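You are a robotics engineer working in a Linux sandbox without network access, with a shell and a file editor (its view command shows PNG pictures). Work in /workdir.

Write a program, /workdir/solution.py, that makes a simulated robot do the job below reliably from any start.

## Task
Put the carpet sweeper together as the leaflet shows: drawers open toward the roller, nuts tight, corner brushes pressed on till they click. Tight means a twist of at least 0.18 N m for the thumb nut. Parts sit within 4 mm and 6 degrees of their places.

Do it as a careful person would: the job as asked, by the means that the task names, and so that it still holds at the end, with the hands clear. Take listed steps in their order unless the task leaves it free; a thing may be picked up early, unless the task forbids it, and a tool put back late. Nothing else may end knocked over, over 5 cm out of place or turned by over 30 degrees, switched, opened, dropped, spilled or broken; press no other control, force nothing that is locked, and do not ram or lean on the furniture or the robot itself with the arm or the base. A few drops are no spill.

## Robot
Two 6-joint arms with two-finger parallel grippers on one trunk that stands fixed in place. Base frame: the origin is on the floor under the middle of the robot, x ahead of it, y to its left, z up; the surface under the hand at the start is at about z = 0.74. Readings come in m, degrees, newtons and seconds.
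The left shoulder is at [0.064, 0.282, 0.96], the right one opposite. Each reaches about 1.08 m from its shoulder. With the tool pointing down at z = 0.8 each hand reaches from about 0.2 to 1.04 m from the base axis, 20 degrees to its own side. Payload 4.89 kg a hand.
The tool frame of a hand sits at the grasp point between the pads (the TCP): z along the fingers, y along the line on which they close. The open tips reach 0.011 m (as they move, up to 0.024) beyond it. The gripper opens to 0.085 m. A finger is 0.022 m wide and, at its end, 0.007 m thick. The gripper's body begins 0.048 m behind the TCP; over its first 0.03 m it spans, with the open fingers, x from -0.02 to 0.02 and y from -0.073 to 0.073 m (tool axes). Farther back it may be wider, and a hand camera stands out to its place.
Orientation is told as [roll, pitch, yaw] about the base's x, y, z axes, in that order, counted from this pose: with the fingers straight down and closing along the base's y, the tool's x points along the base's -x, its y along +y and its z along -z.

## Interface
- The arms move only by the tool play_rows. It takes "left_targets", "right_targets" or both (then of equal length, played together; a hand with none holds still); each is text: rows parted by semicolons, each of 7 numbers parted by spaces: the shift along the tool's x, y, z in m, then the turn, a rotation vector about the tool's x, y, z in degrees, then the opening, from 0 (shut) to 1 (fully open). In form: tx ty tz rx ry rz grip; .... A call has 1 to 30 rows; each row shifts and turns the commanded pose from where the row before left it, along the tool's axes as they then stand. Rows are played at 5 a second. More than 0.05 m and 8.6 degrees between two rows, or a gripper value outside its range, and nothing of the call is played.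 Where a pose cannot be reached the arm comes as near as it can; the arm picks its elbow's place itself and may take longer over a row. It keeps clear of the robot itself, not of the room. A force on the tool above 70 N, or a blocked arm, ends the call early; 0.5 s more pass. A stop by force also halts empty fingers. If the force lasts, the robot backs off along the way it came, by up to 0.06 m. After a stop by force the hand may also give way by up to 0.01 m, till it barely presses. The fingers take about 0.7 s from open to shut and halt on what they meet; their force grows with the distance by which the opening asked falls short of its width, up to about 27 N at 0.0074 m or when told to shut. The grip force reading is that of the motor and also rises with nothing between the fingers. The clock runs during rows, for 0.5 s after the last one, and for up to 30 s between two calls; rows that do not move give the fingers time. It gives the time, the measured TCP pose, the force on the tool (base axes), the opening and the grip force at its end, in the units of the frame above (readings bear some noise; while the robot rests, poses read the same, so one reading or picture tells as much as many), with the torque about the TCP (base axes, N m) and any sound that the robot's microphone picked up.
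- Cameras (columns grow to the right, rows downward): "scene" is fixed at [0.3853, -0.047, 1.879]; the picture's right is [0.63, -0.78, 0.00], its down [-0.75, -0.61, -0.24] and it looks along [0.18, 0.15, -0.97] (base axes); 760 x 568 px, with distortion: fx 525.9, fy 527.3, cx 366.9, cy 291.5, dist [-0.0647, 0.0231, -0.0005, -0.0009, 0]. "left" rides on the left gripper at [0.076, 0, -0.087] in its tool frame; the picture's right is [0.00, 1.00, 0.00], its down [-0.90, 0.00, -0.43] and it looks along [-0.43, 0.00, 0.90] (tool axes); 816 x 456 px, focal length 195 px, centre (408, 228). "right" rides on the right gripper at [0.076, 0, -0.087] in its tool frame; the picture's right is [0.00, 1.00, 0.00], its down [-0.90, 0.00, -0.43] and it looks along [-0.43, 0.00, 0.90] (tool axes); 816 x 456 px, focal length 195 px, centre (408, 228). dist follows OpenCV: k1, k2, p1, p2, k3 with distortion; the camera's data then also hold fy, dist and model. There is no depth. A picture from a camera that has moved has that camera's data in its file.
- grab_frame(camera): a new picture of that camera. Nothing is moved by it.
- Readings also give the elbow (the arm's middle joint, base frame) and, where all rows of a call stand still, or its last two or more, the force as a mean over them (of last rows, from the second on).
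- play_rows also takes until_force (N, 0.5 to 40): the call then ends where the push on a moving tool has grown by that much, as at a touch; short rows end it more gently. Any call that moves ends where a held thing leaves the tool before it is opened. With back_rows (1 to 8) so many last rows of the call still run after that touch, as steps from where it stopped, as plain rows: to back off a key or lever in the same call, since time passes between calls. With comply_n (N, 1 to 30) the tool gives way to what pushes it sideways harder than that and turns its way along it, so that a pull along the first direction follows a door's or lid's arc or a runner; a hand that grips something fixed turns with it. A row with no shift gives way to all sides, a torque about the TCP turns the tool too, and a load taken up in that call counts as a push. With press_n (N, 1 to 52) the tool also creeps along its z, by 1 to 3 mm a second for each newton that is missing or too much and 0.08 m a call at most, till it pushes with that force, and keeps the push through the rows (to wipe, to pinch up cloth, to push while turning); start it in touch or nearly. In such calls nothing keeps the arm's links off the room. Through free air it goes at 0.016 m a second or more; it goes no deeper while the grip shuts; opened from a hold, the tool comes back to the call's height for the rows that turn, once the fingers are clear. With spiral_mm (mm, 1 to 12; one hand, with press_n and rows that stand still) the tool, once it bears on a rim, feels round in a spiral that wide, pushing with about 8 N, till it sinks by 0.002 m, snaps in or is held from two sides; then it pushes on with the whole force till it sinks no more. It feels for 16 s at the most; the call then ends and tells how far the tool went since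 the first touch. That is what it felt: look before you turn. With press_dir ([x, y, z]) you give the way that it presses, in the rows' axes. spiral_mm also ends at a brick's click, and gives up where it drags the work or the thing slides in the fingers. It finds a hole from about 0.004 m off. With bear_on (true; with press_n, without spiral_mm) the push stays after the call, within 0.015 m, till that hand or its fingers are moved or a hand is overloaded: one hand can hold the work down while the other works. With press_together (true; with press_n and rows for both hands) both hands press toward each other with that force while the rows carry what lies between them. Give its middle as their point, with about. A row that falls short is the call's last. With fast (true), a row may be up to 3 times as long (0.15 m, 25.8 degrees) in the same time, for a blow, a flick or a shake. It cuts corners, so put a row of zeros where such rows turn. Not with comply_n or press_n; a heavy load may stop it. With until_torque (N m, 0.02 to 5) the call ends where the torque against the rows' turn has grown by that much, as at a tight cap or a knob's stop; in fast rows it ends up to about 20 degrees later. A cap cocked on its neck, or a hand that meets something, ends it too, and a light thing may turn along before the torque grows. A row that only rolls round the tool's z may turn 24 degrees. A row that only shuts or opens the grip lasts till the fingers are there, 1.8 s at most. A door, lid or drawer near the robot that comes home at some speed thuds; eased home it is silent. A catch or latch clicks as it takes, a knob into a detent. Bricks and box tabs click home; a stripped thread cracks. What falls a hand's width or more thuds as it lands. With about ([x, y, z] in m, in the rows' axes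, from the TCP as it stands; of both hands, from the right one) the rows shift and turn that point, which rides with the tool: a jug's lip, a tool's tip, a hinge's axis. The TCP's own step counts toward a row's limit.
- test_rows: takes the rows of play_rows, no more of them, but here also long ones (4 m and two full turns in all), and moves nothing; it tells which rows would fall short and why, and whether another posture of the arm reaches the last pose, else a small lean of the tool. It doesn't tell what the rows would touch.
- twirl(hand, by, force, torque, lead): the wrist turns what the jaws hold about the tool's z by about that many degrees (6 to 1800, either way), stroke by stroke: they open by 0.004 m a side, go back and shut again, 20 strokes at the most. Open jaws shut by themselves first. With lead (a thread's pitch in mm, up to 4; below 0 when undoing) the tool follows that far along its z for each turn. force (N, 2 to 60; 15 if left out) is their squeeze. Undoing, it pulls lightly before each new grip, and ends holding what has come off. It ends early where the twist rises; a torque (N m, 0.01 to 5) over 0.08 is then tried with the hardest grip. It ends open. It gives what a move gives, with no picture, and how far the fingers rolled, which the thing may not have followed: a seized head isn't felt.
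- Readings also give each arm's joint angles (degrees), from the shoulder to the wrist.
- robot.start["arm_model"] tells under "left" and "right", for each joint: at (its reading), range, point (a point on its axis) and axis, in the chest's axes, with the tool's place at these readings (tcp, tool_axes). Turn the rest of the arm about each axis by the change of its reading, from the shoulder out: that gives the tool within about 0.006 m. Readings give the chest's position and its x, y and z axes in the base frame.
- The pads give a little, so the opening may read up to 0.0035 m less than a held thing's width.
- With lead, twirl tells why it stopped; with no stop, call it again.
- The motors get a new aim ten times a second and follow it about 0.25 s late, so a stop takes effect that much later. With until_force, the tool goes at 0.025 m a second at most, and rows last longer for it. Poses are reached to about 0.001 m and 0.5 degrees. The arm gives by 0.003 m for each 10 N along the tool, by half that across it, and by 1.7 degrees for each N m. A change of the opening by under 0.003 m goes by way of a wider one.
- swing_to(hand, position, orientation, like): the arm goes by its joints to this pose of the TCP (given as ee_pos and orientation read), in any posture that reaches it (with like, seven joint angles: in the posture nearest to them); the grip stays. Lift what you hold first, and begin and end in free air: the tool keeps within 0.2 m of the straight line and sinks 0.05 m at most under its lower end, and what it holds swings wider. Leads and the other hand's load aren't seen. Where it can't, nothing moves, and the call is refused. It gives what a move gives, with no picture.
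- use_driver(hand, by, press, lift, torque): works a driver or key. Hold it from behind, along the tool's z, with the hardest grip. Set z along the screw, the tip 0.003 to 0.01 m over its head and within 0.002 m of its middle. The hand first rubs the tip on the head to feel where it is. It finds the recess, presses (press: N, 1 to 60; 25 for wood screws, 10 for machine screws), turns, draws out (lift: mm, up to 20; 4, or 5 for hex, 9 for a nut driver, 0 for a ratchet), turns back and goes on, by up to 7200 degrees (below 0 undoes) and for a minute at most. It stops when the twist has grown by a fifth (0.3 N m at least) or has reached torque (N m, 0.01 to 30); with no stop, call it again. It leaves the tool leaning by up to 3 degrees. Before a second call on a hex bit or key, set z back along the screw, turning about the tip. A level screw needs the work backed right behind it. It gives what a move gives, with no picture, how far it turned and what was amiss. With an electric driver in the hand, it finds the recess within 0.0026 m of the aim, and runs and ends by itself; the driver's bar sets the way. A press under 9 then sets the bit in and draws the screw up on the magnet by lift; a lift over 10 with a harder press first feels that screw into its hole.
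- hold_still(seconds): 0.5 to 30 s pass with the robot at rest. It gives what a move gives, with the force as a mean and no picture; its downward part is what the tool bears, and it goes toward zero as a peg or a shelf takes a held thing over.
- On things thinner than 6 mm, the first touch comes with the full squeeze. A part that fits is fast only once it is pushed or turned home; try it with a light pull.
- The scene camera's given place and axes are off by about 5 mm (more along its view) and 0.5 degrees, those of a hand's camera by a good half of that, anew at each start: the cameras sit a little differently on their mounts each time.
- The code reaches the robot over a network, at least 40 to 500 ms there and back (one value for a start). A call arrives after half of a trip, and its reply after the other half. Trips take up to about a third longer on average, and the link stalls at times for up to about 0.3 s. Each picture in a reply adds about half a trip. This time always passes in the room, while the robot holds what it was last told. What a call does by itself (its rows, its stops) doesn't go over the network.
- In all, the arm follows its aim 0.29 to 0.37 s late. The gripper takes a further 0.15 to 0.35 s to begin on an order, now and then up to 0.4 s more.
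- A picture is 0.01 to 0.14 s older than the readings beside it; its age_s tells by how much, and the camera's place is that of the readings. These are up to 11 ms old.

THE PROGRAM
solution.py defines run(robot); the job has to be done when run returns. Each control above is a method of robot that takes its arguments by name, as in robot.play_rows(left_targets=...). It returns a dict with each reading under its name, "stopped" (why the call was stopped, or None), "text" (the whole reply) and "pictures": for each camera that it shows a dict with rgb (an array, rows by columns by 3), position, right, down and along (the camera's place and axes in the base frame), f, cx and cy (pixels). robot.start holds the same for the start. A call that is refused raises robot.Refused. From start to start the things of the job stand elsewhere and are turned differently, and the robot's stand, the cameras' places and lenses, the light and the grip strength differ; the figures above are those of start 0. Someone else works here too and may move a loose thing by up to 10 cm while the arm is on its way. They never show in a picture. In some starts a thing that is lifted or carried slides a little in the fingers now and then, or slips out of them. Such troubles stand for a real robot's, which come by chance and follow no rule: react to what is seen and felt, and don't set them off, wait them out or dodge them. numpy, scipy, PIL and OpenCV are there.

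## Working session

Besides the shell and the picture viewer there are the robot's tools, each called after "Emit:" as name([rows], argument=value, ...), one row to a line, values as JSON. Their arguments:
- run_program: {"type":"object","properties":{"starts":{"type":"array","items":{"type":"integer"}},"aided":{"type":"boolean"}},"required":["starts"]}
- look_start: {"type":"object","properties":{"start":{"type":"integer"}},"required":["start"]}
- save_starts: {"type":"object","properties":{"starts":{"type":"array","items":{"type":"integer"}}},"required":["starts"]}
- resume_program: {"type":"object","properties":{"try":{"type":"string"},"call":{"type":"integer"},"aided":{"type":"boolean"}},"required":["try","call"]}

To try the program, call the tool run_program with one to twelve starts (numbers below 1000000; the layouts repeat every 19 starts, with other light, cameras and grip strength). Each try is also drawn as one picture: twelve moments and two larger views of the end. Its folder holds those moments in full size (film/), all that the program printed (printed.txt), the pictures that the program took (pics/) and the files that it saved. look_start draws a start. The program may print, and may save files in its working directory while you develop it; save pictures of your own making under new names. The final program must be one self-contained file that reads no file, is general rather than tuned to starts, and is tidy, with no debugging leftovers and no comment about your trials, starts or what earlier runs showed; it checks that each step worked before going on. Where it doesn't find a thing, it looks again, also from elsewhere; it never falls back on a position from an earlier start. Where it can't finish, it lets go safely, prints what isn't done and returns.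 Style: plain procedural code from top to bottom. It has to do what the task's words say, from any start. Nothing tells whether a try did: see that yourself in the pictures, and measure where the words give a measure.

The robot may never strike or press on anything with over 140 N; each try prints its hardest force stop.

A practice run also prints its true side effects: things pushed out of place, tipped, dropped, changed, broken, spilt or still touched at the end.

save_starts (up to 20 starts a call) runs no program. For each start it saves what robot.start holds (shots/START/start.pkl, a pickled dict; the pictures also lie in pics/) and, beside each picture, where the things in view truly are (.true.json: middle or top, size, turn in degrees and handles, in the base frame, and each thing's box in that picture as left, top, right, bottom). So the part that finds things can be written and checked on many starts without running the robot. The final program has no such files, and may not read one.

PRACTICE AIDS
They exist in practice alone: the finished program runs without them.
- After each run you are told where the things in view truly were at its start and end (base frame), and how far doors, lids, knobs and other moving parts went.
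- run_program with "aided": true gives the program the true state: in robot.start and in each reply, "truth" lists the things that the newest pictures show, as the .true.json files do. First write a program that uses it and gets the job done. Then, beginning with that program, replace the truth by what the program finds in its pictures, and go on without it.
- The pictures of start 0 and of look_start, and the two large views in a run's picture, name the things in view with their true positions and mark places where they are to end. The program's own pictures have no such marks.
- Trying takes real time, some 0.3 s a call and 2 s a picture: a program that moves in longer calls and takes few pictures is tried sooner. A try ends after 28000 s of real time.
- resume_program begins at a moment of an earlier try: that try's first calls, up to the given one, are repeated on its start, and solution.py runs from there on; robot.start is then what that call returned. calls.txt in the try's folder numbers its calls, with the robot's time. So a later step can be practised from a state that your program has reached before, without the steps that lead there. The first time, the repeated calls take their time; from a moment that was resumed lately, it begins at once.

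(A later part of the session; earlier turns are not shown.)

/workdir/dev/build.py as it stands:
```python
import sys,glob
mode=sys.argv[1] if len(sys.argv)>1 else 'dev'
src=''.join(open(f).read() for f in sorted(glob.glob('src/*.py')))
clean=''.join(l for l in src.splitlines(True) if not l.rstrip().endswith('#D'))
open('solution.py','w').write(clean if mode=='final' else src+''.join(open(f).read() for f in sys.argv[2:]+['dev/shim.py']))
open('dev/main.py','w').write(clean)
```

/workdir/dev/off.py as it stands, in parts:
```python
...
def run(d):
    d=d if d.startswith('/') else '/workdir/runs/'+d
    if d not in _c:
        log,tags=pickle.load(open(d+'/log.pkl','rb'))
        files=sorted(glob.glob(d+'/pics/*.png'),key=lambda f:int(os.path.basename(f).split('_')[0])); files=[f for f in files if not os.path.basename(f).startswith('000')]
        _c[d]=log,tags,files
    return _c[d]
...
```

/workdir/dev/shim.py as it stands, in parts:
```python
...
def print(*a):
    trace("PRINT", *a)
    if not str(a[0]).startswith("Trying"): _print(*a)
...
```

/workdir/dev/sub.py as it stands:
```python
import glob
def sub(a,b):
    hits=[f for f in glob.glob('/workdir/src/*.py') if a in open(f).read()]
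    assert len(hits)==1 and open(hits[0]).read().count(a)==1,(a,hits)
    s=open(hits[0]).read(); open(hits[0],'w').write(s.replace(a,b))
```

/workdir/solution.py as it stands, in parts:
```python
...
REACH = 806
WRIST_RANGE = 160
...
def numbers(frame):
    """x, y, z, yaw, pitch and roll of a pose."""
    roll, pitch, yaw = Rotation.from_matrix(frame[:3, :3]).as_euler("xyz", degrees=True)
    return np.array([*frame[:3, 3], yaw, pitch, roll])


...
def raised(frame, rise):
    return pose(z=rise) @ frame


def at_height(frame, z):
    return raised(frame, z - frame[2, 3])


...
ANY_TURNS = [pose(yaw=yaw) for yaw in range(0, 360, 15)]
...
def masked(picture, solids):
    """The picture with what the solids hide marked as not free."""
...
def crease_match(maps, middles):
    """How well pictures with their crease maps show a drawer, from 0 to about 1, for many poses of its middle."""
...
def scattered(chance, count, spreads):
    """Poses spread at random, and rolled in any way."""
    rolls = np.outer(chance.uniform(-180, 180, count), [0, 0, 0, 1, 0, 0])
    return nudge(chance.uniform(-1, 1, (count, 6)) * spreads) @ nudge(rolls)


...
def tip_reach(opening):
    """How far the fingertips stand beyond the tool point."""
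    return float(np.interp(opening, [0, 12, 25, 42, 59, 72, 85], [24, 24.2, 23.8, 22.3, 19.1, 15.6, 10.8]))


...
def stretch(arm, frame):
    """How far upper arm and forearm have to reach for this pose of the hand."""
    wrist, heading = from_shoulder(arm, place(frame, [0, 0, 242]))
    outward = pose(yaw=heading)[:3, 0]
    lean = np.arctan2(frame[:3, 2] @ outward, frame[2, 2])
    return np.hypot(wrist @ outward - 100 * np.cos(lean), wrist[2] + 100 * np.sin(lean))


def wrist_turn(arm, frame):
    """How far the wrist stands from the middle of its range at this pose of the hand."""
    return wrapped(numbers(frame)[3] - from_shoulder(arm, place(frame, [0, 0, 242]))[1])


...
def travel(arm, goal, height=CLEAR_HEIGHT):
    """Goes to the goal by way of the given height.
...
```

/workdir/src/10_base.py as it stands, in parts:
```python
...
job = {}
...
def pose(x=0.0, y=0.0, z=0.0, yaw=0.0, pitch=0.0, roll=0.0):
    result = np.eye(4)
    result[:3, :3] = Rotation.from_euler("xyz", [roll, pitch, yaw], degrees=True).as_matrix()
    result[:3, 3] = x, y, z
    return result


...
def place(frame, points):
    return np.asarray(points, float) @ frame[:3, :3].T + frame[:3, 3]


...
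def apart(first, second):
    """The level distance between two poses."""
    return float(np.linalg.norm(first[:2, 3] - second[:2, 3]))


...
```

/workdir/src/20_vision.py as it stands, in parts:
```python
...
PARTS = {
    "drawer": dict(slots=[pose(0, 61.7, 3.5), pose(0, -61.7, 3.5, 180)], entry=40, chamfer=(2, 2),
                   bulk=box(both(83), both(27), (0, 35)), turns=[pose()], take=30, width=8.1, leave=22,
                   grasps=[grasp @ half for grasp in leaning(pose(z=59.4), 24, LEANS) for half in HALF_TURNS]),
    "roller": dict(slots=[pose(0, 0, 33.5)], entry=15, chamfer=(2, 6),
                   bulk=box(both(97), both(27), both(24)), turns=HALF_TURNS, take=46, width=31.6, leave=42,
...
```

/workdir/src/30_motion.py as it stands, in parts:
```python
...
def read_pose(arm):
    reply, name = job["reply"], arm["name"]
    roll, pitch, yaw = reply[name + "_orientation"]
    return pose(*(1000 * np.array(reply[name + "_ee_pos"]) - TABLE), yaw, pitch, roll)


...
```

```bash
cd /workdir/dev && cat > br.py <<'E'
from off import *
for d in sorted(glob.glob('/workdir/runs/022_start*')+glob.glob('/workdir/runs/020_start*')):
    log,tags,_=run(d)
    for k,(i,st) in enumerate(tags,1):
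        n,kw,r=log[i]; h=kw['camera']; a=st['arms'][h]
        if not a['hold'] or a['hold']['name']!='brush': continue
        M.job['reply']=next(x[2] for x in log[i::-1] if 'left_ee_pos' in x[2]); H=M.read_pose(a)
        if H[2,3]>100: continue
        T=r.get('truth') or []
        c=[(M.place(np.linalg.inv(H),1000*np.array(t['centre'])-M.TABLE),t) for t in T if t['name']=='corner brush']
        s=[t for t in T if 'shell' in t['name']]
        if not c or not s: print(d[-11:],k,'no truth',len(c),len(s)); continue
        c,t=min(c,key=lambda c:np.linalg.norm(c[0]))
        S=M.pose(*(1000*np.array(s[0]['centre'])[:2]),0,s[0]['yaw'])@M.pose(y=-10)
        est=H@a['hold']['part']
        slot=min(M.PARTS['brush']['slots'],key=lambda sl:M.apart(st['shell']@sl,est))
        eh=M.place(a['hold']['part'],[0,0,11])-c
        ep=H[:3,:3].T@((st['shell']@slot)[:3,3]-(S@slot)[:3,3])
        print(d[-11:],k,h[0],'inhand err',eh,'peg err',ep[:2],'total',(ep-eh)[:2],t['tilt'])
E
python3 br.py
```

```text
020_start38 123 r inhand err [-0.15 -1.13 -0.06] peg err [-0.35  1.05] total [-0.2   2.18] 7
020_start38 129 l inhand err [0.22 0.06 0.75] peg err [-0.82 -1.43] total [-1.04 -1.49] 0
020_start39 114 r inhand err [-0.33 -0.04 -0.04] peg err [-0.48  0.81] total [-0.14  0.85] 1
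020_start39 120 r inhand err [-0.36 -0.43 -0.15] peg err [-1.45  1.07] total [-1.09  1.51] 0
020_start40 102 r inhand err [ 0.55 -0.21 -0.06] peg err [0.3 1.7] total [-0.25  1.91] 1
020_start40 108 r inhand err [ 0.28  0.05 -0.11] peg err [-0.59  1.15] total [-0.87  1.1 ] 2
020_start42 104 l inhand err [ 0.8   0.54 -0.19] peg err [-0.47  0.12] total [-1.27 -0.42] 6
020_start42 105 l inhand err [ 0.2   0.53 -0.49] peg err [-0.47  0.12] total [-0.67 -0.41] 6
020_start42 106 l inhand err [ 0.3   0.73 -0.09] peg err [-0.47  0.12] total [-0.77 -0.61] 6
020_start42 107 l inhand err [ 0.51  0.64 -0.99] peg err [-0.47  0.13] total [-0.97 -0.51] 6
020_start42 113 r inhand err [ 0.27 -0.15 -0.25] peg err [0.29 0.46] total [0.03 0.61] 1
020_start43 121 r inhand err [ 0.06 -0.12 -0.21] peg err [0.86 1.55] total [0.8  1.66] 2
020_start43 127 r inhand err [-0.37 -0.51  0.41] peg err [-2.05  1.5 ] total [-1.69  2.01] 0
020_start43 128 r inhand err [-0.47 -0.31 -0.19] peg err [-2.04  1.52] total [-1.57  1.82] 2
020_start44 100 r inhand err [-0.33 -0.06  0.17] peg err [-0.48  0.66] total [-0.15  0.72] 1
020_start44 106 r inhand err [ 0.15  0.2  -0.14] peg err [-0.77  0.53] total [-0.92  0.32] 1
020_start45 124 l inhand err [ 0.4   0.27 -0.29] peg err [-0.19  1.11] total [-0.59  0.85] 0
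020_start45 133 r inhand err [-0.18 -0.41  0.43] peg err [ 0.57 -0.91] total [ 0.75 -0.5 ] 1
020_start45 134 r inhand err [ 0.71 -0.3  -0.27] peg err [ 0.57 -0.91] total [-0.14 -0.61] 1
020_start45 135 r inhand err [ 0.31  0.27 -0.36] peg err [ 0.58 -0.9 ] total [ 0.27 -1.17] 1
020_start46 99 l inhand err [-0.14 -0.14  0.68] peg err [-1.18 -0.47] total [-1.04 -0.32] 1
020_start46 105 r inhand err [ 0.06 -0.47  0.31] peg err [ 0.37 -0.76] total [ 0.31 -0.29] 0
020_start47 99 r inhand err [-0.54 -0.56  0.51] peg err [-1.7  -1.04] total [-1.16 -0.47] 1
020_start47 105 r inhand err [-0.09 -0.17 -0.12] peg err [-1.    0.69] total [-0.9   0.86] 1
020_start49 104 r inhand err [-0.39 -0.08 -0.24] peg err [-0.37  1.12] total [0.01 1.2 ] 1
020_start49 110 r inhand err [-0.42 -0.48 -0.44] peg err [-0.73  0.61] total [-0.3   1.08] 2
022_start50 102 r inhand err [-0.09  0.3  -0.24] peg err [-0.52  0.79] total [-0.43  0.49] 1
022_start50 117 r inhand err [-0.46  0.6   0.1 ] peg err [0.4  0.65] total [0.86 0.05] 1
022_start51 105 l inhand err [ 0.18 -0.25 -0.1 ] peg err [ 0.81 -1.26] total [ 0.63 -1.01] 1
022_start51 111 r inhand err [0.07 0.4  0.46] peg err [-0.1   1.02] total [-0.17  0.62] 0
022_start52 99 r inhand err [ 0.19 -0.45 -0.43] peg err [-0.84  1.35] total [-1.03  1.8 ] 1
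022_start52 105 r inhand err [-0.1   0.4   0.66] peg err [-0.14  1.43] total [-0.04  1.03] 0
022_start53 104 r inhand err [-0.14  0.27  0.63] peg err [-1.98 -0.25] total [-1.84 -0.53] 0
022_start53 110 r inhand err [-0.05 -0.03  0.84] peg err [-0.59 -0.34] total [-0.53 -0.32] 0
022_start54 112 r inhand err [ 0.31 -0.09  0.18] peg err [-1.19 -0.02] total [-1.5   0.07] 1
022_start54 118 r inhand err [ 0.26 -0.36 -0.33] peg err [-0.25 -0.57] total [-0.51 -0.21] 8
022_start54 119 r inhand err [-0.04 -0.57 -0.23] peg err [-0.25 -0.57] total [-0.21 -0.  ] 8
022_start54 120 r inhand err [ 0.16 -0.66  0.07] peg err [-0.25 -0.57] total [-0.41  0.09] 8
022_start55 101 r inhand err [ 0.46  0.22 -0.49] peg err [-1.79 -1.07] total [-2.26 -1.3 ] 2
022_start55 107 r inhand err [ 0.39 -0.4   0.86] peg err [ 0.17 -0.94] total [-0.23 -0.54] 1
022_start56 108 r inhand err [ 0.09 -0.3   0.25] peg err [-0.08  0.25] total [-0.17  0.55] 1
022_start56 114 r inhand err [0.35 0.05 0.03] peg err [1.08 0.31] total [0.73 0.27] 2
022_start57 101 r inhand err [ 0.03 -0.4  -0.36] peg err [-0.38  0.33] total [-0.42  0.74] 2
022_start57 107 r inhand err [ 0.23  0.26 -0.31] peg err [-0.71  0.57] total [-0.93  0.31] 1
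022_start57 108 r inhand err [ 0.71 -0.17  0.38] peg err [-0.71  0.57] total [-1.41  0.74] 1
022_start58 109 r inhand err [ 0.79 -0.34 -0.06] peg err [0.29 1.51] total [-0.49  1.85] 1
022_start58 115 r inhand err [-0.07  0.17  0.02] peg err [0.07 0.68] total [0.15 0.51] 0
022_start59 114 r inhand err [ 0.49  0.24 -0.09] peg err [-0.14  1.4 ] total [-0.63  1.16] 7
022_start59 115 r inhand err [ 0.4   0.54 -0.49] peg err [-0.14  1.4 ] total [-0.54  0.86] 7
022_start59 116 r inhand err [-0.39  0.86  0.01] peg err [-0.14  1.4 ] total [0.25 0.54] 7
022_start59 117 r inhand err [-0.2   0.66  0.01] peg err [-0.14  1.4 ] total [0.06 0.74] 7
022_start59 118 r inhand err [-0.09  0.76  0.11] peg err [-0.14  1.4 ] total [-0.04  0.64] 7
022_start59 119 r inhand err [-0.19  0.76 -0.49] peg err [-0.14  1.4 ] total [0.06 0.64] 7
022_start59 121 r inhand err [-0.29  0.93 -0.39] peg err [-0.35  1.36] total [-0.06  0.43] 10
022_start59 122 r inhand err [ 0.28  1.18 -0.4 ] peg err [-0.35  1.36] total [-0.63  0.17] 11
022_start59 123 r inhand err [ 0.67  0.77 -1.2 ] peg err [-0.35  1.36] total [-1.02  0.59] 11
022_start59 124 r inhand err [ 0.8   0.67 -1.59] peg err [-0.35  1.36] total [-1.15  0.68] 13
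022_start59 143 r inhand err [-0.09 -0.12  0.13] peg err [-2.31  1.22] total [-2.22  1.34] 1
022_start59 149 r inhand err [-0.76 -0.36  0.09] peg err [0.51 1.31] total [1.27 1.68] 1
022_start60 104 r inhand err [0.01 0.5  0.13] peg err [-2.09 -0.83] total [-2.1  -1.33] 1
022_start60 110 r inhand err [ 0.2  -0.3  -0.22] peg err [-0.63 -0.9 ] total [-0.83 -0.6 ] 2
022_start61 103 l inhand err [-0.99  0.15  0.28] peg err [-1.22 -0.21] total [-0.23 -0.36] 1
022_start61 109 r inhand err [-0.12  0.22  0.06] peg err [-0.57  0.95] total [-0.45  0.73] 2
```

```bash
cd /workdir
PYTHONPATH=dev python3 - <<'E'
from sub import sub
sub('''    around = [0.9 * turn[:2, 0] for turn in ANY_TURNS[::6] + ANY_TURNS[3::6]]
''','''    step = 1.7 if kind == "brush" else 0.9
    around = [step * turn[:2, 1] for turn in ANY_TURNS[::12] + ANY_TURNS[6::12] + ANY_TURNS[3::6]]
''')
E
python3 dev/build.py final && python3 - <<'E'
import ast,re,builtins
src=open('/workdir/solution.py').read()
t=ast.parse(src)
defs=set()
for n in t.body:
    if isinstance(n,(ast.FunctionDef,ast.ClassDef)): defs.add(n.name)
    elif isinstance(n,ast.Assign):
        for x in n.targets:
            defs|={y.id for y in ast.walk(x) if isinstance(y,ast.Name)}
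loads=[n.id for n in ast.walk(t) if isinstance(n,ast.Name) and isinstance(n.ctx,ast.Load)]
print('unused',defs-set(loads))
stores={n.id for n in ast.walk(t) if isinstance(n,ast.Name) and isinstance(n.ctx,ast.Store)}|{a.arg for a in ast.walk(t) if isinstance(a,ast.arg)}|{n.name for n in ast.walk(t) if isinstance(n,(ast.FunctionDef,ast.ClassDef,ast.ExceptHandler))}
print('undefined',set(loads)-stores-set(dir(builtins))-{'np','cv2','Rotation'})
for f in ast.walk(t):
    if isinstance(f,ast.FunctionDef):
        st={n.id for n in ast.walk(f) if isinstance(n,ast.Name) and isinstance(n.ctx,ast.Store)}|{a.arg for a in f.args.args}
        ld={n.id for n in ast.walk(f) if isinstance(n,ast.Name) and isinstance(n.ctx,ast.Load)}
        if st-ld-{'_'}: print(f.name,st-ld)
L=src.split('\n'); print(len(L),[(i+1,len(l)) for i,l in enumerate(L) if len(l)>125])
print(re.findall(r'.*\b(?:trace|note|truth|open|pickle)\(.*',src))
E
python3 -c "import sys; sys.path.insert(0,'/workdir'); import solution"
```

```text
unused {'run'}
undefined set()
1427 [(619, 126), (638, 128), (652, 127), (1223, 126), (1286, 126)]
[]
```

```bash
cd /workdir && awk 'length>120 {print FILENAME": "FNR": "$0}' solution.py
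```

```text
solution.py: 112:     return [raised(grasp @ pose(z=-pivot, pitch=lean) @ pose(z=pivot), 11 * abs(np.sin(np.radians(lean)))) for lean in leans]
solution.py: 174:     "brush": [("brush", pose()), ("tilted brush", pose(-14, 0, 7.8, pitch=51)), ("upturned brush", pose(z=22, pitch=180))],
solution.py: 211: # A drawer is taken by the ends of its handle; an upturned one first by an end wall, at an extra cost, to lay it on its side.
solution.py: 447:     """The poses near the centre at which the view best matches the footprint of the thing, at rest or lying as given."""
solution.py: 578:     """For each pixel: the edges of white things (a vector at twice their angle), whether it is white, and whether free."""
solution.py: 619:         marks = np.concatenate([crease_match(maps[blur], some) for some in np.array_split(middles, len(middles) // 1000 + 1)])
solution.py: 638:             trials = 0.3 * changes + 0.7 * (changes[marks.argmax()] + chance.permutation(changes) - chance.permutation(changes))
solution.py: 652:         middles = np.vstack([[rough], pose(*rough[:3, 3], numbers(rough)[3]) @ scattered(chance, 4000, [25, 30, 20, 0, 6, 6])])
solution.py: 1034:     """The ways in which a part can be taken: each with its cost, the arm, the grasp and the part's pose turned for it."""
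solution.py: 1132:     hold = dict(name=name, origin=hand @ held, grasp=grasp, first=held, part=held, seen=held, width=width, dropped=False)
solution.py: 1162:     """Takes a picture, notes if the held part has slid down or turned, and returns the picture with that part masked."""
solution.py: 1223:     view = next((view for view in views if stretch(arm, view) < REACH and abs(wrist_turn(arm, view)) < WRIST_RANGE + 5), over)
solution.py: 1286:     touching = at_height(pose(*seat[:3, 3], numbers(arm["aim"])[3], numbers(arm["aim"])[4]), seat[2, 3] + 21.6 + tip_reach(0))
solution.py: 1369:     way = way or stopover(kind, [taking for name in names for taking in ways_to_take(name, part, hindrance(name, part))])
```

```bash
cd /workdir && PYTHONPATH=dev python3 - <<'E'
from sub import sub
sub('''    return [raised(grasp @ pose(z=-pivot, pitch=lean) @ pose(z=pivot), 11 * abs(np.sin(np.radians(lean)))) for lean in leans]
''','''    return [raised(grasp @ pose(z=-pivot, pitch=lean) @ pose(z=pivot), 11 * abs(np.sin(np.radians(lean))))
            for lean in leans]
''')
sub('''("tilted brush", pose(-14, 0, 7.8, pitch=51)), ("upturned brush"''','''("tilted brush", pose(-14, 0, 7.8, pitch=51)),
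              ("upturned brush"''')
sub('''an upturned one first by an end wall, at an extra cost, to lay it on its side.''','''an upturned one, at an extra cost, first by an end wall.''')
sub('''best matches the footprint of the thing, at rest or lying as given.''','''best matches the thing's footprint, at rest or lying as given.''')
sub('''(a vector at twice their angle), whether it is white, and whether free.''','''(a vector at twice their angle), if it is white, if it is free.''')
sub('''        marks = np.concatenate([crease_match(maps[blur], some) for some in np.array_split(middles, len(middles) // 1000 + 1)])
''','''        batches = np.array_split(middles, len(middles) // 1000 + 1)
        marks = np.concatenate([crease_match(maps[blur], batch) for batch in batches])
''')
sub('''            trials = 0.3 * changes + 0.7 * (changes[marks.argmax()] + chance.permutation(changes) - chance.permutation(changes))
''','''            differences = chance.permutation(changes) - chance.permutation(changes)
            trials = 0.3 * changes + 0.7 * (changes[marks.argmax()] + differences)
''')
sub('''        middles = np.vstack([[rough], pose(*rough[:3, 3], numbers(rough)[3]) @ scattered(chance, 4000, [25, 30, 20, 0, 6, 6])])
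''','''        level = pose(*rough[:3, 3], numbers(rough)[3])
        middles = np.vstack([[rough], level @ scattered(chance, 4000, [25, 30, 20, 0, 6, 6])])
''')
sub('''The ways in which a part can be taken: each with its cost, the arm, the grasp and the part's pose turned for it.''','''The ways to take a part: each with its cost, the arm, the grasp and the part's pose turned for it.''')
sub('''    hold = dict(name=name, origin=hand @ held, grasp=grasp, first=held, part=held, seen=held, width=width, dropped=False)
''','''    hold = dict(name=name, origin=hand @ held, grasp=grasp, first=held, part=held, seen=held,
                width=width, dropped=False)
''')
sub('''Takes a picture, notes if the held part has slid down or turned, and returns the picture with that part masked.''','''Looks whether the held part has slid down or turned, and returns the picture with that part masked.''')
sub('''    view = next((view for view in views if stretch(arm, view) < REACH and abs(wrist_turn(arm, view)) < WRIST_RANGE + 5), over)
    travel(arm, view, over[2, 3])
''','''    views = [view for view in views if stretch(arm, view) < REACH and abs(wrist_turn(arm, view)) < WRIST_RANGE + 5]
    travel(arm, views[0] if views else over, over[2, 3])
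''')
sub('''    touching = at_height(pose(*seat[:3, 3], numbers(arm["aim"])[3], numbers(arm["aim"])[4]), seat[2, 3] + 21.6 + tip_reach(0))
''','''    touching = raised(pose(*seat[:3, 3], *numbers(arm["aim"])[3:5]), 21.6 + tip_reach(0))
''')
E
python3 dev/build.py final && awk 'length>120' solution.py; python3 -c "import sys; sys.path.insert(0,'/workdir'); import solution"; rm -rf dev/src_023; cp -r src dev/src_023
```

```text
    way = way or stopover(kind, [taking for name in names for taking in ways_to_take(name, part, hindrance(name, part))])
```

Emit:
run_program(starts=[62,63,64,65,66,67,68,69,70,71,72,73], aided=false)

```text
start 62: the program ran to its end; ended at 1171 s after 505 calls; force stops 0; side effects: none; picture: runs/023_start62/film.png
truly, at the start (base frame, m): sweeper shell middle [0.751, -0.134, 0.768], turned -90.0 degrees; brush roller middle [0.533, 0.14, 0.765], turned 24.0 degrees; sweeper wheel middle [0.896, 0.238, 0.774], turned -180.0 degrees; sweeper wheel middle [0.896, 0.186, 0.774], turned 180.0 degrees; sweeper wheel middle [0.896, 0.134, 0.774], turned 180.0 degrees; sweeper wheel middle [0.896, 0.082, 0.774], turned -180.0 degrees; dust drawer middle [0.701, 0.163, 0.764], turned -64.0 degrees; axle plate middle [0.783, -0.396, 0.753], turned 0.0 degrees; dust drawer middle [0.813, 0.165, 0.764], turned -90.0 degrees; axle plate middle [0.873, -0.396, 0.753], turned 0.0 degrees; thumb nut middle [0.548, -0.533, 0.746], turned -165.0 degrees; corner brush middle [0.658, -0.477, 0.751], turned -36.0 degrees; thumb nut middle [0.699, -0.345, 0.746], turned -47.0 degrees; corner brush middle [0.556, -0.154, 0.751], turned 40.0 degrees
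truly, at the end (base frame, m): sweeper shell middle [0.751, -0.134, 0.768], turned -91.0 degrees; brush roller middle [0.74, -0.132, 0.774], turned -1.0 degrees; sweeper wheel middle [0.68, -0.239, 0.774], turned 179.0 degrees; sweeper wheel middle [0.801, -0.027, 0.774], turned -180.0 degrees; sweeper wheel middle [0.68, -0.025, 0.774], turned 180.0 degrees; sweeper wheel middle [0.8, -0.24, 0.774], turned 179.0 degrees; dust drawer middle [0.802, -0.134, 0.767], turned -90.0 degrees; axle plate middle [0.74, -0.239, 0.782], turned 89.0 degrees; dust drawer middle [0.678, -0.133, 0.767], turned 90.0 degrees; axle plate middle [0.742, -0.027, 0.782], turned 90.0 degrees; thumb nut middle [0.739, -0.24, 0.792], turned -150.0 degrees; corner brush middle [0.627, -0.247, 0.79], turned -22.0 degrees; thumb nut middle [0.741, -0.026, 0.792], turned -29.0 degrees; corner brush middle [0.629, -0.017, 0.79], turned 39.0 degrees; blue plug middle [0.62, -0.617, 0.746], turned 0.0 degrees; white plug middle [0.667, -0.589, 0.745], turned 0.0 degrees
Trying again: the nut isn't where it was.
The sweeper is put together.

start 63: the program ran to its end; ended at 1118 s after 459 calls; force stops 0; side effects: none; picture: runs/023_start63/film.png
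truly, at the start (base frame, m): sweeper shell middle [0.775, -0.031, 0.768], turned -91.0 degrees; brush roller middle [0.692, 0.235, 0.765], turned 11.0 degrees; sweeper wheel middle [0.888, 0.336, 0.774], turned -179.0 degrees; sweeper wheel middle [0.889, 0.284, 0.774], turned -179.0 degrees; sweeper wheel middle [0.89, 0.232, 0.774], turned -179.0 degrees; sweeper wheel middle [0.89, 0.18, 0.774], turned -179.0 degrees; dust drawer middle [0.56, 0.079, 0.764], turned -101.0 degrees; axle plate middle [0.78, -0.327, 0.753], turned 1.0 degrees; dust drawer middle [0.807, 0.25, 0.764], turned -90.0 degrees; axle plate middle [0.87, -0.326, 0.753], turned 1.0 degrees; thumb nut middle [0.646, -0.366, 0.746], turned 56.0 degrees; corner brush middle [0.546, -0.179, 0.751], turned -80.0 degrees; thumb nut middle [0.542, -0.048, 0.746], turned 16.0 degrees; corner brush middle [0.501, -0.257, 0.751], turned 38.0 degrees; wheel cradle middle [0.889, 0.258, 0.759], turned -89.0 degrees; white plug middle [0.667, -0.489, 0.745], turned 0.0 degrees
truly, at the end (base frame, m): sweeper shell middle [0.775, -0.03, 0.768], turned -90.0 degrees; brush roller middle [0.764, -0.028, 0.774], turned 0.0 degrees; sweeper wheel middle [0.705, 0.078, 0.774], turned -180.0 degrees; sweeper wheel middle [0.824, -0.136, 0.774], turned 180.0 degrees; sweeper wheel middle [0.704, -0.136, 0.774], turned -180.0 degrees; sweeper wheel middle [0.825, 0.078, 0.774], turned -180.0 degrees; dust drawer middle [0.827, -0.029, 0.767], turned -90.0 degrees; axle plate middle [0.766, 0.078, 0.782], turned 90.0 degrees; dust drawer middle [0.703, -0.029, 0.767], turned 90.0 degrees; axle plate middle [0.764, -0.136, 0.782], turned 90.0 degrees; thumb nut middle [0.765, 0.078, 0.792], turned 79.0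 degrees; corner brush middle [0.651, -0.143, 0.79], turned -95.0 degrees; thumb nut middle [0.763, -0.136, 0.792], turned -31.0 degrees; corner brush middle [0.653, 0.087, 0.79], turned 38.0 degrees; blue plug middle [0.62, -0.517, 0.746], turned 0.0 degrees; white plug middle [0.667, -0.489, 0.745], turned 0.0 degrees
The sweeper is put together.

start 64: the program ran to its end; ended at 1560 s after 563 calls; force stops 0; side effects: none; picture: runs/023_start64/film.png
truly, at the start (base frame, m): sweeper shell middle [0.818, -0.014, 0.768], turned -91.0 degrees; brush roller middle [0.567, 0.231, 0.765], turned 29.0 degrees; sweeper wheel middle [0.946, 0.338, 0.774], turned -180.0 degrees; sweeper wheel middle [0.946, 0.286, 0.774], turned -180.0 degrees; sweeper wheel middle [0.946, 0.234, 0.774], turned -180.0 degrees; sweeper wheel middle [0.946, 0.182, 0.774], turned -180.0 degrees; dust drawer middle [0.764, 0.266, 0.764], turned 40.0 degrees; axle plate middle [0.808, -0.318, 0.753], turned -10.0 degrees; dust drawer middle [0.832, 0.438, 0.764], turned -164.0 degrees; axle plate middle [0.896, -0.334, 0.753], turned -10.0 degrees; thumb nut middle [0.707, -0.26, 0.746], turned 98.0 degrees; corner brush middle [0.619, -0.107, 0.751], turned -1.0 degrees; thumb nut middle [0.723, -0.349, 0.746], turned 62.0 degrees; corner brush middle [0.648, -0.257, 0.751], turned -162.0 degrees; white plug middle [0.717, -0.489, 0.745], turned 0.0 degrees; blue plug middle [0.67, -0.517, 0.746], turned 0.0 degrees
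truly, at the end (base frame, m): sweeper shell middle [0.817, -0.014, 0.768], turned -91.0 degrees; brush roller middle [0.806, -0.013, 0.774], turned -1.0 degrees; sweeper wheel middle [0.869, 0.093, 0.774], turned 179.0 degrees; sweeper wheel middle [0.749, 0.096, 0.774], turned 179.0 degrees; sweeper wheel middle [0.745, -0.12, 0.774], turned 179.0 degrees; sweeper wheel middle [0.865, -0.122, 0.774], turned 179.0 degrees; dust drawer middle [0.868, -0.015, 0.767], turned -91.0 degrees; axle plate middle [0.809, 0.094, 0.782], turned -90.0 degrees; dust drawer middle [0.746, -0.013, 0.767], turned 89.0 degrees; axle plate middle [0.805, -0.12, 0.782], turned -91.0 degrees; thumb nut middle [0.809, 0.093, 0.792], turned 142.0 degrees; corner brush middle [0.619, -0.107, 0.751], turned -1.0 degrees; thumb nut middle [0.805, -0.12, 0.792], turned 72.0 degrees; corner brush middle [0.648, -0.257, 0.751], turned -162.0 degrees; blue plug middle [0.67, -0.517, 0.746], turned 0.0 degrees; white plug middle [0.717, -0.489, 0.745], turned 0.0 degrees
Trying again: the left hand was stopped: stopped in row 4 (left hand): the held thing left the tool; the commanded pose is now the measured one.
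Trying again: the left hand was stopped: stopped in row 5 (left hand): the held thing left the tool; the commanded pose is now the measured one.
Stopped: a nut doesn't run down its stud and get tight.
Not fitted: 1 x nut, 2 x brush

start 65: the program ran to its end; ended at 1100 s after 516 calls; force stops 0; side effects: none; picture: runs/023_start65/film.png
truly, at the start (base frame, m): sweeper shell middle [0.636, 0.029, 0.768], turned -92.0 degrees; brush roller middle [0.488, 0.318, 0.765], turned 7.0 degrees; sweeper wheel middle [0.796, 0.388, 0.774], turned -180.0 degrees; sweeper wheel middle [0.796, 0.336, 0.774], turned 180.0 degrees; sweeper wheel middle [0.796, 0.284, 0.774], turned 180.0 degrees; sweeper wheel middle [0.796, 0.232, 0.774], turned -180.0 degrees; dust drawer middle [0.604, 0.353, 0.764], turned -72.0 degrees; axle plate middle [0.696, -0.259, 0.753], turned 3.0 degrees; dust drawer middle [0.709, 0.307, 0.764], turned -85.0 degrees; axle plate middle [0.786, -0.254, 0.753], turned 3.0 degrees; thumb nut middle [0.511, -0.252, 0.746], turned 4.0 degrees; corner brush middle [0.352, -0.137, 0.751], turned 123.0 degrees; thumb nut middle [0.616, -0.23, 0.746], turned 4.0 degrees; corner brush middle [0.466, -0.171, 0.751], turned -10.0 degrees; wheel cradle middle [0.795, 0.31, 0.759], turned -90.0 degrees; plate rest middle [0.741, -0.257, 0.745], turned -87.0 degrees
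truly, at the end (base frame, m): sweeper shell middle [0.636, 0.029, 0.768], turned -92.0 degrees; brush roller middle [0.625, 0.028, 0.774], turned -2.0 degrees; sweeper wheel middle [0.689, 0.136, 0.774], turned 178.0 degrees; sweeper wheel middle [0.569, 0.139, 0.774], turned 178.0 degrees; sweeper wheel middle [0.683, -0.078, 0.774], turned 178.0 degrees; sweeper wheel middle [0.563, -0.075, 0.774], turned 178.0 degrees; dust drawer middle [0.687, 0.029, 0.767], turned -92.0 degrees; axle plate middle [0.63, 0.138, 0.782], turned 88.0 degrees; dust drawer middle [0.565, 0.031, 0.767], turned 88.0 degrees; axle plate middle [0.622, -0.077, 0.782], turned 88.0 degrees; thumb nut middle [0.622, -0.077, 0.792], turned -74.0 degrees; corner brush middle [0.517, 0.148, 0.79], turned 165.0 degrees; thumb nut middle [0.629, 0.137, 0.792], turned -16.0 degrees; corner brush middle [0.51, -0.081, 0.79], turned -12.0 degrees; blue plug middle [0.52, -0.467, 0.746], turned 0.0 degrees; white plug middle [0.567, -0.439, 0.745], turned 0.0 degrees
Trying again: the plate slipped out of the fingers.
Trying again: the nut isn't where it was.
The sweeper is put together.

start 66: the program ran to its end; ended at 1183 s after 460 calls; force stops 0; side effects: none; picture: runs/023_start66/film.png
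truly, at the start (base frame, m): sweeper shell middle [0.608, 0.034, 0.768], turned -91.0 degrees; brush roller middle [0.494, 0.323, 0.765], turned 23.0 degrees; sweeper wheel middle [0.764, 0.449, 0.774], turned 170.0 degrees; sweeper wheel middle [0.755, 0.397, 0.774], turned 170.0 degrees; sweeper wheel middle [0.747, 0.346, 0.774], turned 170.0 degrees; sweeper wheel middle [0.738, 0.295, 0.774], turned 170.0 degrees; dust drawer middle [0.629, 0.335, 0.764], turned -76.0 degrees; axle plate middle [0.706, -0.281, 0.753], turned -11.0 degrees; dust drawer middle [0.893, 0.442, 0.764], turned 62.0 degrees; axle plate middle [0.795, -0.298, 0.753], turned -11.0 degrees; thumb nut middle [0.605, -0.383, 0.746], turned 88.0 degrees; corner brush middle [0.505, -0.372, 0.751], turned -82.0 degrees; thumb nut middle [0.578, -0.22, 0.746], turned 23.0 degrees; corner brush middle [0.516, -0.246, 0.751], turned 94.0 degrees; wheel cradle middle [0.75, 0.372, 0.759], turned -100.0 degrees; plate rest middle [0.75, -0.289, 0.745], turned -101.0 degrees
truly, at the end (base frame, m): sweeper shell middle [0.607, 0.035, 0.768], turned -91.0 degrees; brush roller middle [0.596, 0.036, 0.774], turned -1.0 degrees; sweeper wheel middle [0.658, 0.142, 0.774], turned 180.0 degrees; sweeper wheel middle [0.538, 0.142, 0.774], turned 180.0 degrees; sweeper wheel middle [0.535, -0.07, 0.774], turned 180.0 degrees; sweeper wheel middle [0.655, -0.072, 0.774], turned 180.0 degrees; dust drawer middle [0.657, 0.034, 0.767], turned -90.0 degrees; axle plate middle [0.596, -0.073, 0.782], turned -90.0 degrees; dust drawer middle [0.535, 0.035, 0.767], turned 90.0 degrees; axle plate middle [0.598, 0.143, 0.782], turned -91.0 degrees; thumb nut middle [0.598, 0.142, 0.792], turned 75.0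 degrees; corner brush middle [0.483, -0.078, 0.79], turned -68.0 degrees; thumb nut middle [0.595, -0.072, 0.792], turned -43.0 degrees; corner brush middle [0.486, 0.152, 0.79], turned 108.0 degrees; blue plug middle [0.52, -0.467, 0.746], turned 0.0 degrees; white plug middle [0.567, -0.439, 0.745], turned 0.0 degrees
The sweeper is put together.

start 67: the program ran to its end; ended at 1407 s after 728 calls; force stops 0; side effects: none; picture: runs/023_start67/film.png
truly, at the start (base frame, m): sweeper shell middle [0.819, -0.131, 0.768], turned -88.0 degrees; brush roller middle [0.717, 0.138, 0.765], turned -7.0 degrees; sweeper wheel middle [0.946, 0.238, 0.774], turned -180.0 degrees; sweeper wheel middle [0.946, 0.186, 0.774], turned 180.0 degrees; sweeper wheel middle [0.946, 0.134, 0.774], turned 180.0 degrees; sweeper wheel middle [0.946, 0.082, 0.774], turned -180.0 degrees; dust drawer middle [0.893, 0.401, 0.764], turned -169.0 degrees; axle plate middle [0.85, -0.395, 0.753], turned 0.0 degrees; dust drawer middle [0.838, 0.181, 0.764], turned -95.0 degrees; axle plate middle [0.94, -0.395, 0.753], turned 0.0 degrees; thumb nut middle [0.778, -0.513, 0.746], turned 102.0 degrees; corner brush middle [0.711, -0.383, 0.751], turned 96.0 degrees; thumb nut middle [0.623, -0.25, 0.746], turned -149.0 degrees; corner brush middle [0.601, -0.058, 0.751], turned -129.0 degrees; plate rest middle [0.895, -0.395, 0.745], turned -90.0 degrees; white plug middle [0.717, -0.589, 0.745], turned 0.0 degrees
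truly, at the end (base frame, m): sweeper shell middle [0.818, -0.131, 0.768], turned -88.0 degrees; brush roller middle [0.808, -0.131, 0.774], turned -178.0 degrees; sweeper wheel middle [0.871, -0.235, 0.774], turned -179.0 degrees; sweeper wheel middle [0.744, -0.025, 0.774], turned -178.0 degrees; sweeper wheel middle [0.863, -0.022, 0.774], turned -178.0 degrees; sweeper wheel middle [0.751, -0.241, 0.774], turned -178.0 degrees; dust drawer middle [0.869, -0.13, 0.767], turned -89.0 degrees; axle plate middle [0.805, -0.024, 0.782], turned 91.0 degrees; dust drawer middle [0.746, -0.132, 0.767], turned 92.0 degrees; axle plate middle [0.81, -0.238, 0.782], turned 91.0 degrees; thumb nut middle [0.811, -0.237, 0.792], turned 91.0 degrees; corner brush middle [0.692, -0.019, 0.79], turned 111.0 degrees; thumb nut middle [0.804, -0.024, 0.792], turned 176.0 degrees; corner brush middle [0.699, -0.249, 0.79], turned -172.0 degrees; blue plug middle [0.67, -0.617, 0.746], turned 0.0 degrees; white plug middle [0.717, -0.589, 0.745], turned 0.0 degrees
Trying again: the drawer doesn't go into its place.
Trying again: the right hand was stopped: stopped in row 12 (right hand): the held thing left the tool; the commanded pose is now the measured one.
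Trying again: the fingers met something on the way to the fallen plate.
The sweeper is put together.

start 68: the program ran to its end; ended at 1016 s after 476 calls; force stops 0; side effects: none; picture: runs/023_start68/film.png
truly, at the start (base frame, m): sweeper shell middle [0.704, -0.074, 0.768], turned -86.0 degrees; brush roller middle [0.595, 0.223, 0.765], turned -2.0 degrees; sweeper wheel middle [0.846, 0.288, 0.774], turned -180.0 degrees; sweeper wheel middle [0.846, 0.236, 0.774], turned -180.0 degrees; sweeper wheel middle [0.846, 0.184, 0.774], turned -180.0 degrees; sweeper wheel middle [0.846, 0.132, 0.774], turned -180.0 degrees; dust drawer middle [0.672, 0.203, 0.764], turned -90.0 degrees; axle plate middle [0.75, -0.345, 0.753], turned 0.0 degrees; dust drawer middle [0.76, 0.207, 0.764], turned -93.0 degrees; axle plate middle [0.84, -0.345, 0.753], turned 0.0 degrees; thumb nut middle [0.515, -0.07, 0.746], turned -106.0 degrees; corner brush middle [0.609, -0.338, 0.751], turned 77.0 degrees; thumb nut middle [0.691, -0.502, 0.746], turned -79.0 degrees; corner brush middle [0.494, -0.356, 0.751], turned 151.0 degrees; white plug middle [0.617, -0.539, 0.745], turned 0.0 degrees; blue plug middle [0.57, -0.567, 0.746], turned 0.0 degrees
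truly, at the end (base frame, m): sweeper shell middle [0.703, -0.074, 0.768], turned -86.0 degrees; brush roller middle [0.692, -0.074, 0.774], turned 4.0 degrees; sweeper wheel middle [0.76, -0.175, 0.774], turned -176.0 degrees; sweeper wheel middle [0.641, -0.186, 0.774], turned -176.0 degrees; sweeper wheel middle [0.624, 0.028, 0.774], turned -175.0 degrees; sweeper wheel middle [0.744, 0.038, 0.774], turned -176.0 degrees; dust drawer middle [0.754, -0.071, 0.767], turned -86.0 degrees; axle plate middle [0.684, 0.032, 0.782], turned 95.0 degrees; dust drawer middle [0.632, -0.08, 0.767], turned 95.0 degrees; axle plate middle [0.702, -0.181, 0.782], turned 95.0 degrees; thumb nut middle [0.701, -0.181, 0.792], turned -175.0 degrees; corner brush middle [0.59, -0.197, 0.79], turned 81.0 degrees; thumb nut middle [0.685, 0.033, 0.792], turned 93.0 degrees; corner brush middle [0.572, 0.032, 0.79], turned 170.0 degrees; blue plug middle [0.57, -0.567, 0.746], turned 0.0 degrees; white plug middle [0.617, -0.539, 0.745], turned 0.0 degrees
The sweeper is put together.

start 69: the program ran to its end; ended at 1100 s after 476 calls; force stops 0; side effects: none; picture: runs/023_start69/film.png
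truly, at the start (base frame, m): sweeper shell middle [0.711, 0.029, 0.768], turned -90.0 degrees; brush roller middle [0.494, 0.282, 0.765], turned 9.0 degrees; sweeper wheel middle [0.853, 0.439, 0.774], turned -179.0 degrees; sweeper wheel middle [0.853, 0.387, 0.774], turned -179.0 degrees; sweeper wheel middle [0.854, 0.335, 0.774], turned -179.0 degrees; sweeper wheel middle [0.854, 0.283, 0.774], turned -179.0 degrees; dust drawer middle [0.622, 0.347, 0.764], turned -92.0 degrees; axle plate middle [0.711, -0.283, 0.753], turned 3.0 degrees; dust drawer middle [0.737, 0.307, 0.764], turned -101.0 degrees; axle plate middle [0.801, -0.278, 0.753], turned 3.0 degrees; thumb nut middle [0.417, -0.048, 0.746], turned -106.0 degrees; corner brush middle [0.581, -0.175, 0.751], turned 164.0 degrees; thumb nut middle [0.593, -0.345, 0.746], turned -147.0 degrees; corner brush middle [0.395, -0.227, 0.751], turned -26.0 degrees; white plug middle [0.617, -0.439, 0.745], turned 0.0 degrees; plate rest middle [0.756, -0.28, 0.745], turned -87.0 degrees
truly, at the end (base frame, m): sweeper shell middle [0.71, 0.03, 0.768], turned -90.0 degrees; brush roller middle [0.699, 0.031, 0.774], turned 0.0 degrees; sweeper wheel middle [0.759, -0.075, 0.774], turned -180.0 degrees; sweeper wheel middle [0.639, -0.076, 0.774], turned -180.0 degrees; sweeper wheel middle [0.64, 0.138, 0.774], turned -180.0 degrees; sweeper wheel middle [0.759, 0.139, 0.774], turned -179.0 degrees; dust drawer middle [0.761, 0.031, 0.767], turned -90.0 degrees; axle plate middle [0.7, 0.138, 0.782], turned 90.0 degrees; dust drawer middle [0.637, 0.032, 0.767], turned 90.0 degrees; axle plate middle [0.699, -0.076, 0.782], turned 90.0 degrees; thumb nut middle [0.699, 0.138, 0.792], turned -98.0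 degrees; corner brush middle [0.587, 0.146, 0.79], turned -165.0 degrees; thumb nut middle [0.699, -0.076, 0.792], turned -117.0 degrees; corner brush middle [0.587, -0.084, 0.79], turned -41.0 degrees; blue plug middle [0.57, -0.467, 0.746], turned 0.0 degrees; white plug middle [0.617, -0.439, 0.745], turned 0.0 degrees
The sweeper is put together.

start 70: the program ran to its end; ended at 1146 s after 482 calls; force stops 0; side effects: none; picture: runs/023_start70/film.png
truly, at the start (base frame, m): sweeper shell middle [0.425, -0.032, 0.768], turned 0.0 degrees; brush roller middle [0.518, 0.266, 0.765], turned -12.0 degrees; sweeper wheel middle [0.835, 0.34, 0.774], turned -168.0 degrees; sweeper wheel middle [0.846, 0.289, 0.774], turned -168.0 degrees; sweeper wheel middle [0.856, 0.238, 0.774], turned -168.0 degrees; sweeper wheel middle [0.867, 0.187, 0.774], turned -168.0 degrees; dust drawer middle [0.618, 0.364, 0.764], turned -98.0 degrees; axle plate middle [0.653, -0.268, 0.753], turned -7.0 degrees; dust drawer middle [0.693, 0.141, 0.764], turned 63.0 degrees; axle plate middle [0.742, -0.28, 0.753], turned -7.0 degrees; thumb nut middle [0.429, -0.318, 0.746], turned 51.0 degrees; corner brush middle [0.484, -0.228, 0.751], turned -173.0 degrees; thumb nut middle [0.786, -0.006, 0.746], turned 31.0 degrees; corner brush middle [0.545, -0.365, 0.751], turned 1.0 degrees; plate rest middle [0.698, -0.274, 0.745], turned -97.0 degrees; wheel cradle middle [0.85, 0.263, 0.759], turned -78.0 degrees
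truly, at the end (base frame, m): sweeper shell middle [0.424, -0.032, 0.768], turned 0.0 degrees; brush roller middle [0.423, -0.043, 0.774], turned 90.0 degrees; sweeper wheel middle [0.53, 0.018, 0.774], turned 90.0 degrees; sweeper wheel middle [0.317, -0.102, 0.774], turned 90.0 degrees; sweeper wheel middle [0.316, 0.018, 0.774], turned 90.0 degrees; sweeper wheel middle [0.529, -0.102, 0.774], turned 90.0 degrees; dust drawer middle [0.424, -0.104, 0.767], turned -180.0 degrees; axle plate middle [0.53, -0.042, 0.782], turned 1.0 degrees; dust drawer middle [0.424, 0.02, 0.767], turned 0.0 degrees; axle plate middle [0.316, -0.042, 0.782], turned 0.0 degrees; thumb nut middle [0.316, -0.043, 0.792], turned 62.0 degrees; corner brush middle [0.309, -0.155, 0.79], turned 141.0 degrees; thumb nut middle [0.53, -0.041, 0.792], turned 6.0 degrees; corner brush middle [0.539, -0.153, 0.79], turned 91.0 degrees; blue plug middle [0.52, -0.517, 0.746], turned 0.0 degrees; white plug middle [0.567, -0.489, 0.745], turned 0.0 degrees
Trying again: the fingers met something on the way to the drawer.
The sweeper is put together.

start 71: the program ran to its end; ended at 979 s after 461 calls; force stops 0; side effects: none; picture: runs/023_start71/film.png
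truly, at the start (base frame, m): sweeper shell middle [0.746, -0.06, 0.768], turned -88.0 degrees; brush roller middle [0.597, 0.244, 0.765], turned 18.0 degrees; sweeper wheel middle [0.888, 0.292, 0.774], turned 180.0 degrees; sweeper wheel middle [0.887, 0.24, 0.774], turned 180.0 degrees; sweeper wheel middle [0.887, 0.188, 0.774], turned 180.0 degrees; sweeper wheel middle [0.886, 0.136, 0.774], turned 180.0 degrees; dust drawer middle [0.715, 0.202, 0.764], turned -102.0 degrees; axle plate middle [0.8, -0.345, 0.753], turned 0.0 degrees; dust drawer middle [0.805, 0.205, 0.764], turned -90.0 degrees; axle plate middle [0.89, -0.345, 0.753], turned 0.0 degrees; thumb nut middle [0.55, -0.15, 0.746], turned 61.0 degrees; corner brush middle [0.519, -0.467, 0.751], turned 16.0 degrees; thumb nut middle [0.603, -0.294, 0.746], turned 38.0 degrees; corner brush middle [0.516, -0.031, 0.751], turned -52.0 degrees; plate rest middle [0.845, -0.345, 0.745], turned -90.0 degrees; white plug middle [0.667, -0.539, 0.745], turned 0.0 degrees
truly, at the end (base frame, m): sweeper shell middle [0.745, -0.059, 0.768], turned -88.0 degrees; brush roller middle [0.735, -0.057, 0.774], turned -178.0 degrees; sweeper wheel middle [0.799, -0.164, 0.774], turned -178.0 degrees; sweeper wheel middle [0.678, -0.167, 0.774], turned -178.0 degrees; sweeper wheel middle [0.671, 0.045, 0.774], turned -178.0 degrees; sweeper wheel middle [0.791, 0.05, 0.774], turned -178.0 degrees; dust drawer middle [0.796, -0.056, 0.767], turned -88.0 degrees; axle plate middle [0.739, -0.166, 0.782], turned 92.0 degrees; dust drawer middle [0.674, -0.062, 0.767], turned 92.0 degrees; axle plate middle [0.732, 0.048, 0.782], turned 92.0 degrees; thumb nut middle [0.738, -0.166, 0.792], turned 26.0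 degrees; corner brush middle [0.619, 0.052, 0.79], turned 33.0 degrees; thumb nut middle [0.731, 0.048, 0.792], turned 61.0 degrees; corner brush middle [0.626, -0.178, 0.79], turned -110.0 degrees; blue plug middle [0.62, -0.567, 0.746], turned 0.0 degrees; white plug middle [0.667, -0.539, 0.745], turned 0.0 degrees
The sweeper is put together.

start 72: the program ran to its end; ended at 1002 s after 471 calls; force stops 0; side effects: none; picture: runs/023_start72/film.png
truly, at the start (base frame, m): sweeper shell middle [0.718, -0.021, 0.768], turned -91.0 degrees; brush roller middle [0.511, 0.269, 0.765], turned -34.0 degrees; sweeper wheel middle [0.818, 0.357, 0.774], turned 179.0 degrees; sweeper wheel middle [0.818, 0.305, 0.774], turned 179.0 degrees; sweeper wheel middle [0.817, 0.253, 0.774], turned 179.0 degrees; sweeper wheel middle [0.817, 0.201, 0.774], turned 179.0 degrees; dust drawer middle [0.485, 0.043, 0.764], turned -102.0 degrees; axle plate middle [0.711, -0.311, 0.753], turned -7.0 degrees; dust drawer middle [0.651, 0.28, 0.764], turned 75.0 degrees; axle plate middle [0.801, -0.322, 0.753], turned -7.0 degrees; thumb nut middle [0.63, -0.253, 0.746], turned 152.0 degrees; corner brush middle [0.547, -0.251, 0.751], turned -157.0 degrees; thumb nut middle [0.539, -0.132, 0.746], turned -59.0 degrees; corner brush middle [0.534, -0.361, 0.751], turned 24.0 degrees; white plug middle [0.617, -0.489, 0.745], turned 0.0 degrees; blue plug middle [0.57, -0.517, 0.746], turned 0.0 degrees
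truly, at the end (base frame, m): sweeper shell middle [0.717, -0.02, 0.768], turned -90.0 degrees; brush roller middle [0.707, -0.018, 0.774], turned 180.0 degrees; sweeper wheel middle [0.766, 0.087, 0.774], turned 180.0 degrees; sweeper wheel middle [0.647, 0.089, 0.774], turned 179.0 degrees; sweeper wheel middle [0.646, -0.126, 0.774], turned 180.0 degrees; sweeper wheel middle [0.766, -0.126, 0.774], turned 180.0 degrees; dust drawer middle [0.767, -0.02, 0.767], turned -90.0 degrees; axle plate middle [0.706, -0.126, 0.782], turned -90.0 degrees; dust drawer middle [0.645, -0.018, 0.767], turned 89.0 degrees; axle plate middle [0.708, 0.087, 0.782], turned -90.0 degrees; thumb nut middle [0.705, -0.126, 0.792], turned 80.0 degrees; corner brush middle [0.593, -0.133, 0.79], turned -140.0 degrees; thumb nut middle [0.707, 0.088, 0.792], turned -86.0 degrees; corner brush middle [0.595, 0.097, 0.79], turned 23.0 degrees; blue plug middle [0.57, -0.517, 0.746], turned 0.0 degrees; white plug middle [0.617, -0.489, 0.745], turned 0.0 degrees
Trying again: the brush isn't where it was.
The sweeper is put together.

start 73: the program ran to its end; ended at 1018 s after 464 calls; force stops 0; side effects: none; picture: runs/023_start73/film.png
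truly, at the start (base frame, m): sweeper shell middle [0.718, 0.03, 0.768], turned -91.0 degrees; brush roller middle [0.466, 0.266, 0.765], turned -23.0 degrees; sweeper wheel middle [0.839, 0.4, 0.774], turned -178.0 degrees; sweeper wheel middle [0.841, 0.348, 0.774], turned -178.0 degrees; sweeper wheel middle [0.842, 0.296, 0.774], turned -178.0 degrees; sweeper wheel middle [0.844, 0.244, 0.774], turned -178.0 degrees; dust drawer middle [0.584, 0.312, 0.764], turned -87.0 degrees; axle plate middle [0.75, -0.245, 0.753], turned 0.0 degrees; dust drawer middle [0.721, 0.293, 0.764], turned -64.0 degrees; axle plate middle [0.84, -0.245, 0.753], turned 0.0 degrees; thumb nut middle [0.465, -0.17, 0.746], turned -176.0 degrees; corner brush middle [0.516, -0.263, 0.751], turned 18.0 degrees; thumb nut middle [0.532, -0.045, 0.746], turned -105.0 degrees; corner brush middle [0.638, -0.165, 0.751], turned -163.0 degrees; plate rest middle [0.795, -0.245, 0.745], turned -90.0 degrees; white plug middle [0.617, -0.439, 0.745], turned 0.0 degrees
truly, at the end (base frame, m): sweeper shell middle [0.718, 0.03, 0.768], turned -90.0 degrees; brush roller middle [0.706, 0.03, 0.774], turned 0.0 degrees; sweeper wheel middle [0.767, 0.137, 0.774], turned 180.0 degrees; sweeper wheel middle [0.648, 0.139, 0.774], turned 179.0 degrees; sweeper wheel middle [0.766, -0.077, 0.774], turned 180.0 degrees; sweeper wheel middle [0.646, -0.077, 0.774], turned 180.0 degrees; dust drawer middle [0.768, 0.03, 0.767], turned -90.0 degrees; axle plate middle [0.707, 0.138, 0.782], turned -90.0 degrees; dust drawer middle [0.645, 0.031, 0.767], turned 90.0 degrees; axle plate middle [0.707, -0.075, 0.782], turned -90.0 degrees; thumb nut middle [0.708, 0.138, 0.792], turned 130.0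 degrees; corner brush middle [0.596, 0.147, 0.79], turned 17.0 degrees; thumb nut middle [0.706, -0.076, 0.792], turned -145.0 degrees; corner brush middle [0.594, -0.083, 0.79], turned 152.0 degrees; blue plug middle [0.57, -0.467, 0.746], turned 0.0 degrees; white plug middle [0.617, -0.439, 0.745], turned 0.0 degrees
The sweeper is put together.
```

```bash
cd /workdir; ls runs/023_start64 runs/023_start64/film; tail -32 runs/023_start64/calls.txt | cut -c1-330; grep -n twirl runs/023_start64/calls.txt | cut -c1-250
```

```text
runs/023_start64:
calls.txt
film
film.png
pics
printed.txt
solution.py

runs/023_start64/film:
00_0s.png
01_37s.png
02_81s.png
03_142s.png
04_206s.png
05_288s.png
06_405s.png
07_583s.png
08_829s.png
09_1029s.png
10_1327s.png
11_1560s.png
532 1036.7 s test_rows
533 1038.7 s play_rows
534 1039.0 s test_rows
535 1041.5 s play_rows
536 1041.8 s grab_frame
537 1042.3 s test_rows
538 1044.0 s play_rows
539 1047.0 s play_rows
540 1047.2 s grab_frame
541 1051.2 s play_rows
542 1105.9 s twirl
543 1107.2 s play_rows
544 1161.3 s twirl
545 1162.7 s play_rows
546 1216.7 s twirl
547 1218.1 s play_rows
548 1271.9 s twirl
549 1273.3 s play_rows
550 1327.4 s twirl
551 1328.7 s play_rows
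552 1383.1 s twirl
553 1384.5 s play_rows
554 1438.2 s twirl
555 1439.6 s play_rows
556 1493.5 s twirl
557 1494.8 s play_rows
558 1548.6 s twirl
559 1549.9 s play_rows
560 1551.7 s play_rows
561 1553.7 s play_rows
562 1553.9 s test_rows
563 1559.3 s play_rows
355:355 582.6 s twirl
357:357 637.5 s twirl
359:359 701.0 s twirl
361:361 716.5 s twirl
542:542 1105.9 s twirl
544:544 1161.3 s twirl
546:546 1216.7 s twirl
548:548 1271.9 s twirl
550:550 1327.4 s twirl
552:552 1383.1 s twirl
554:554 1438.2 s twirl
556:556 1493.5 s twirl
558:558 1548.6 s twirl
```

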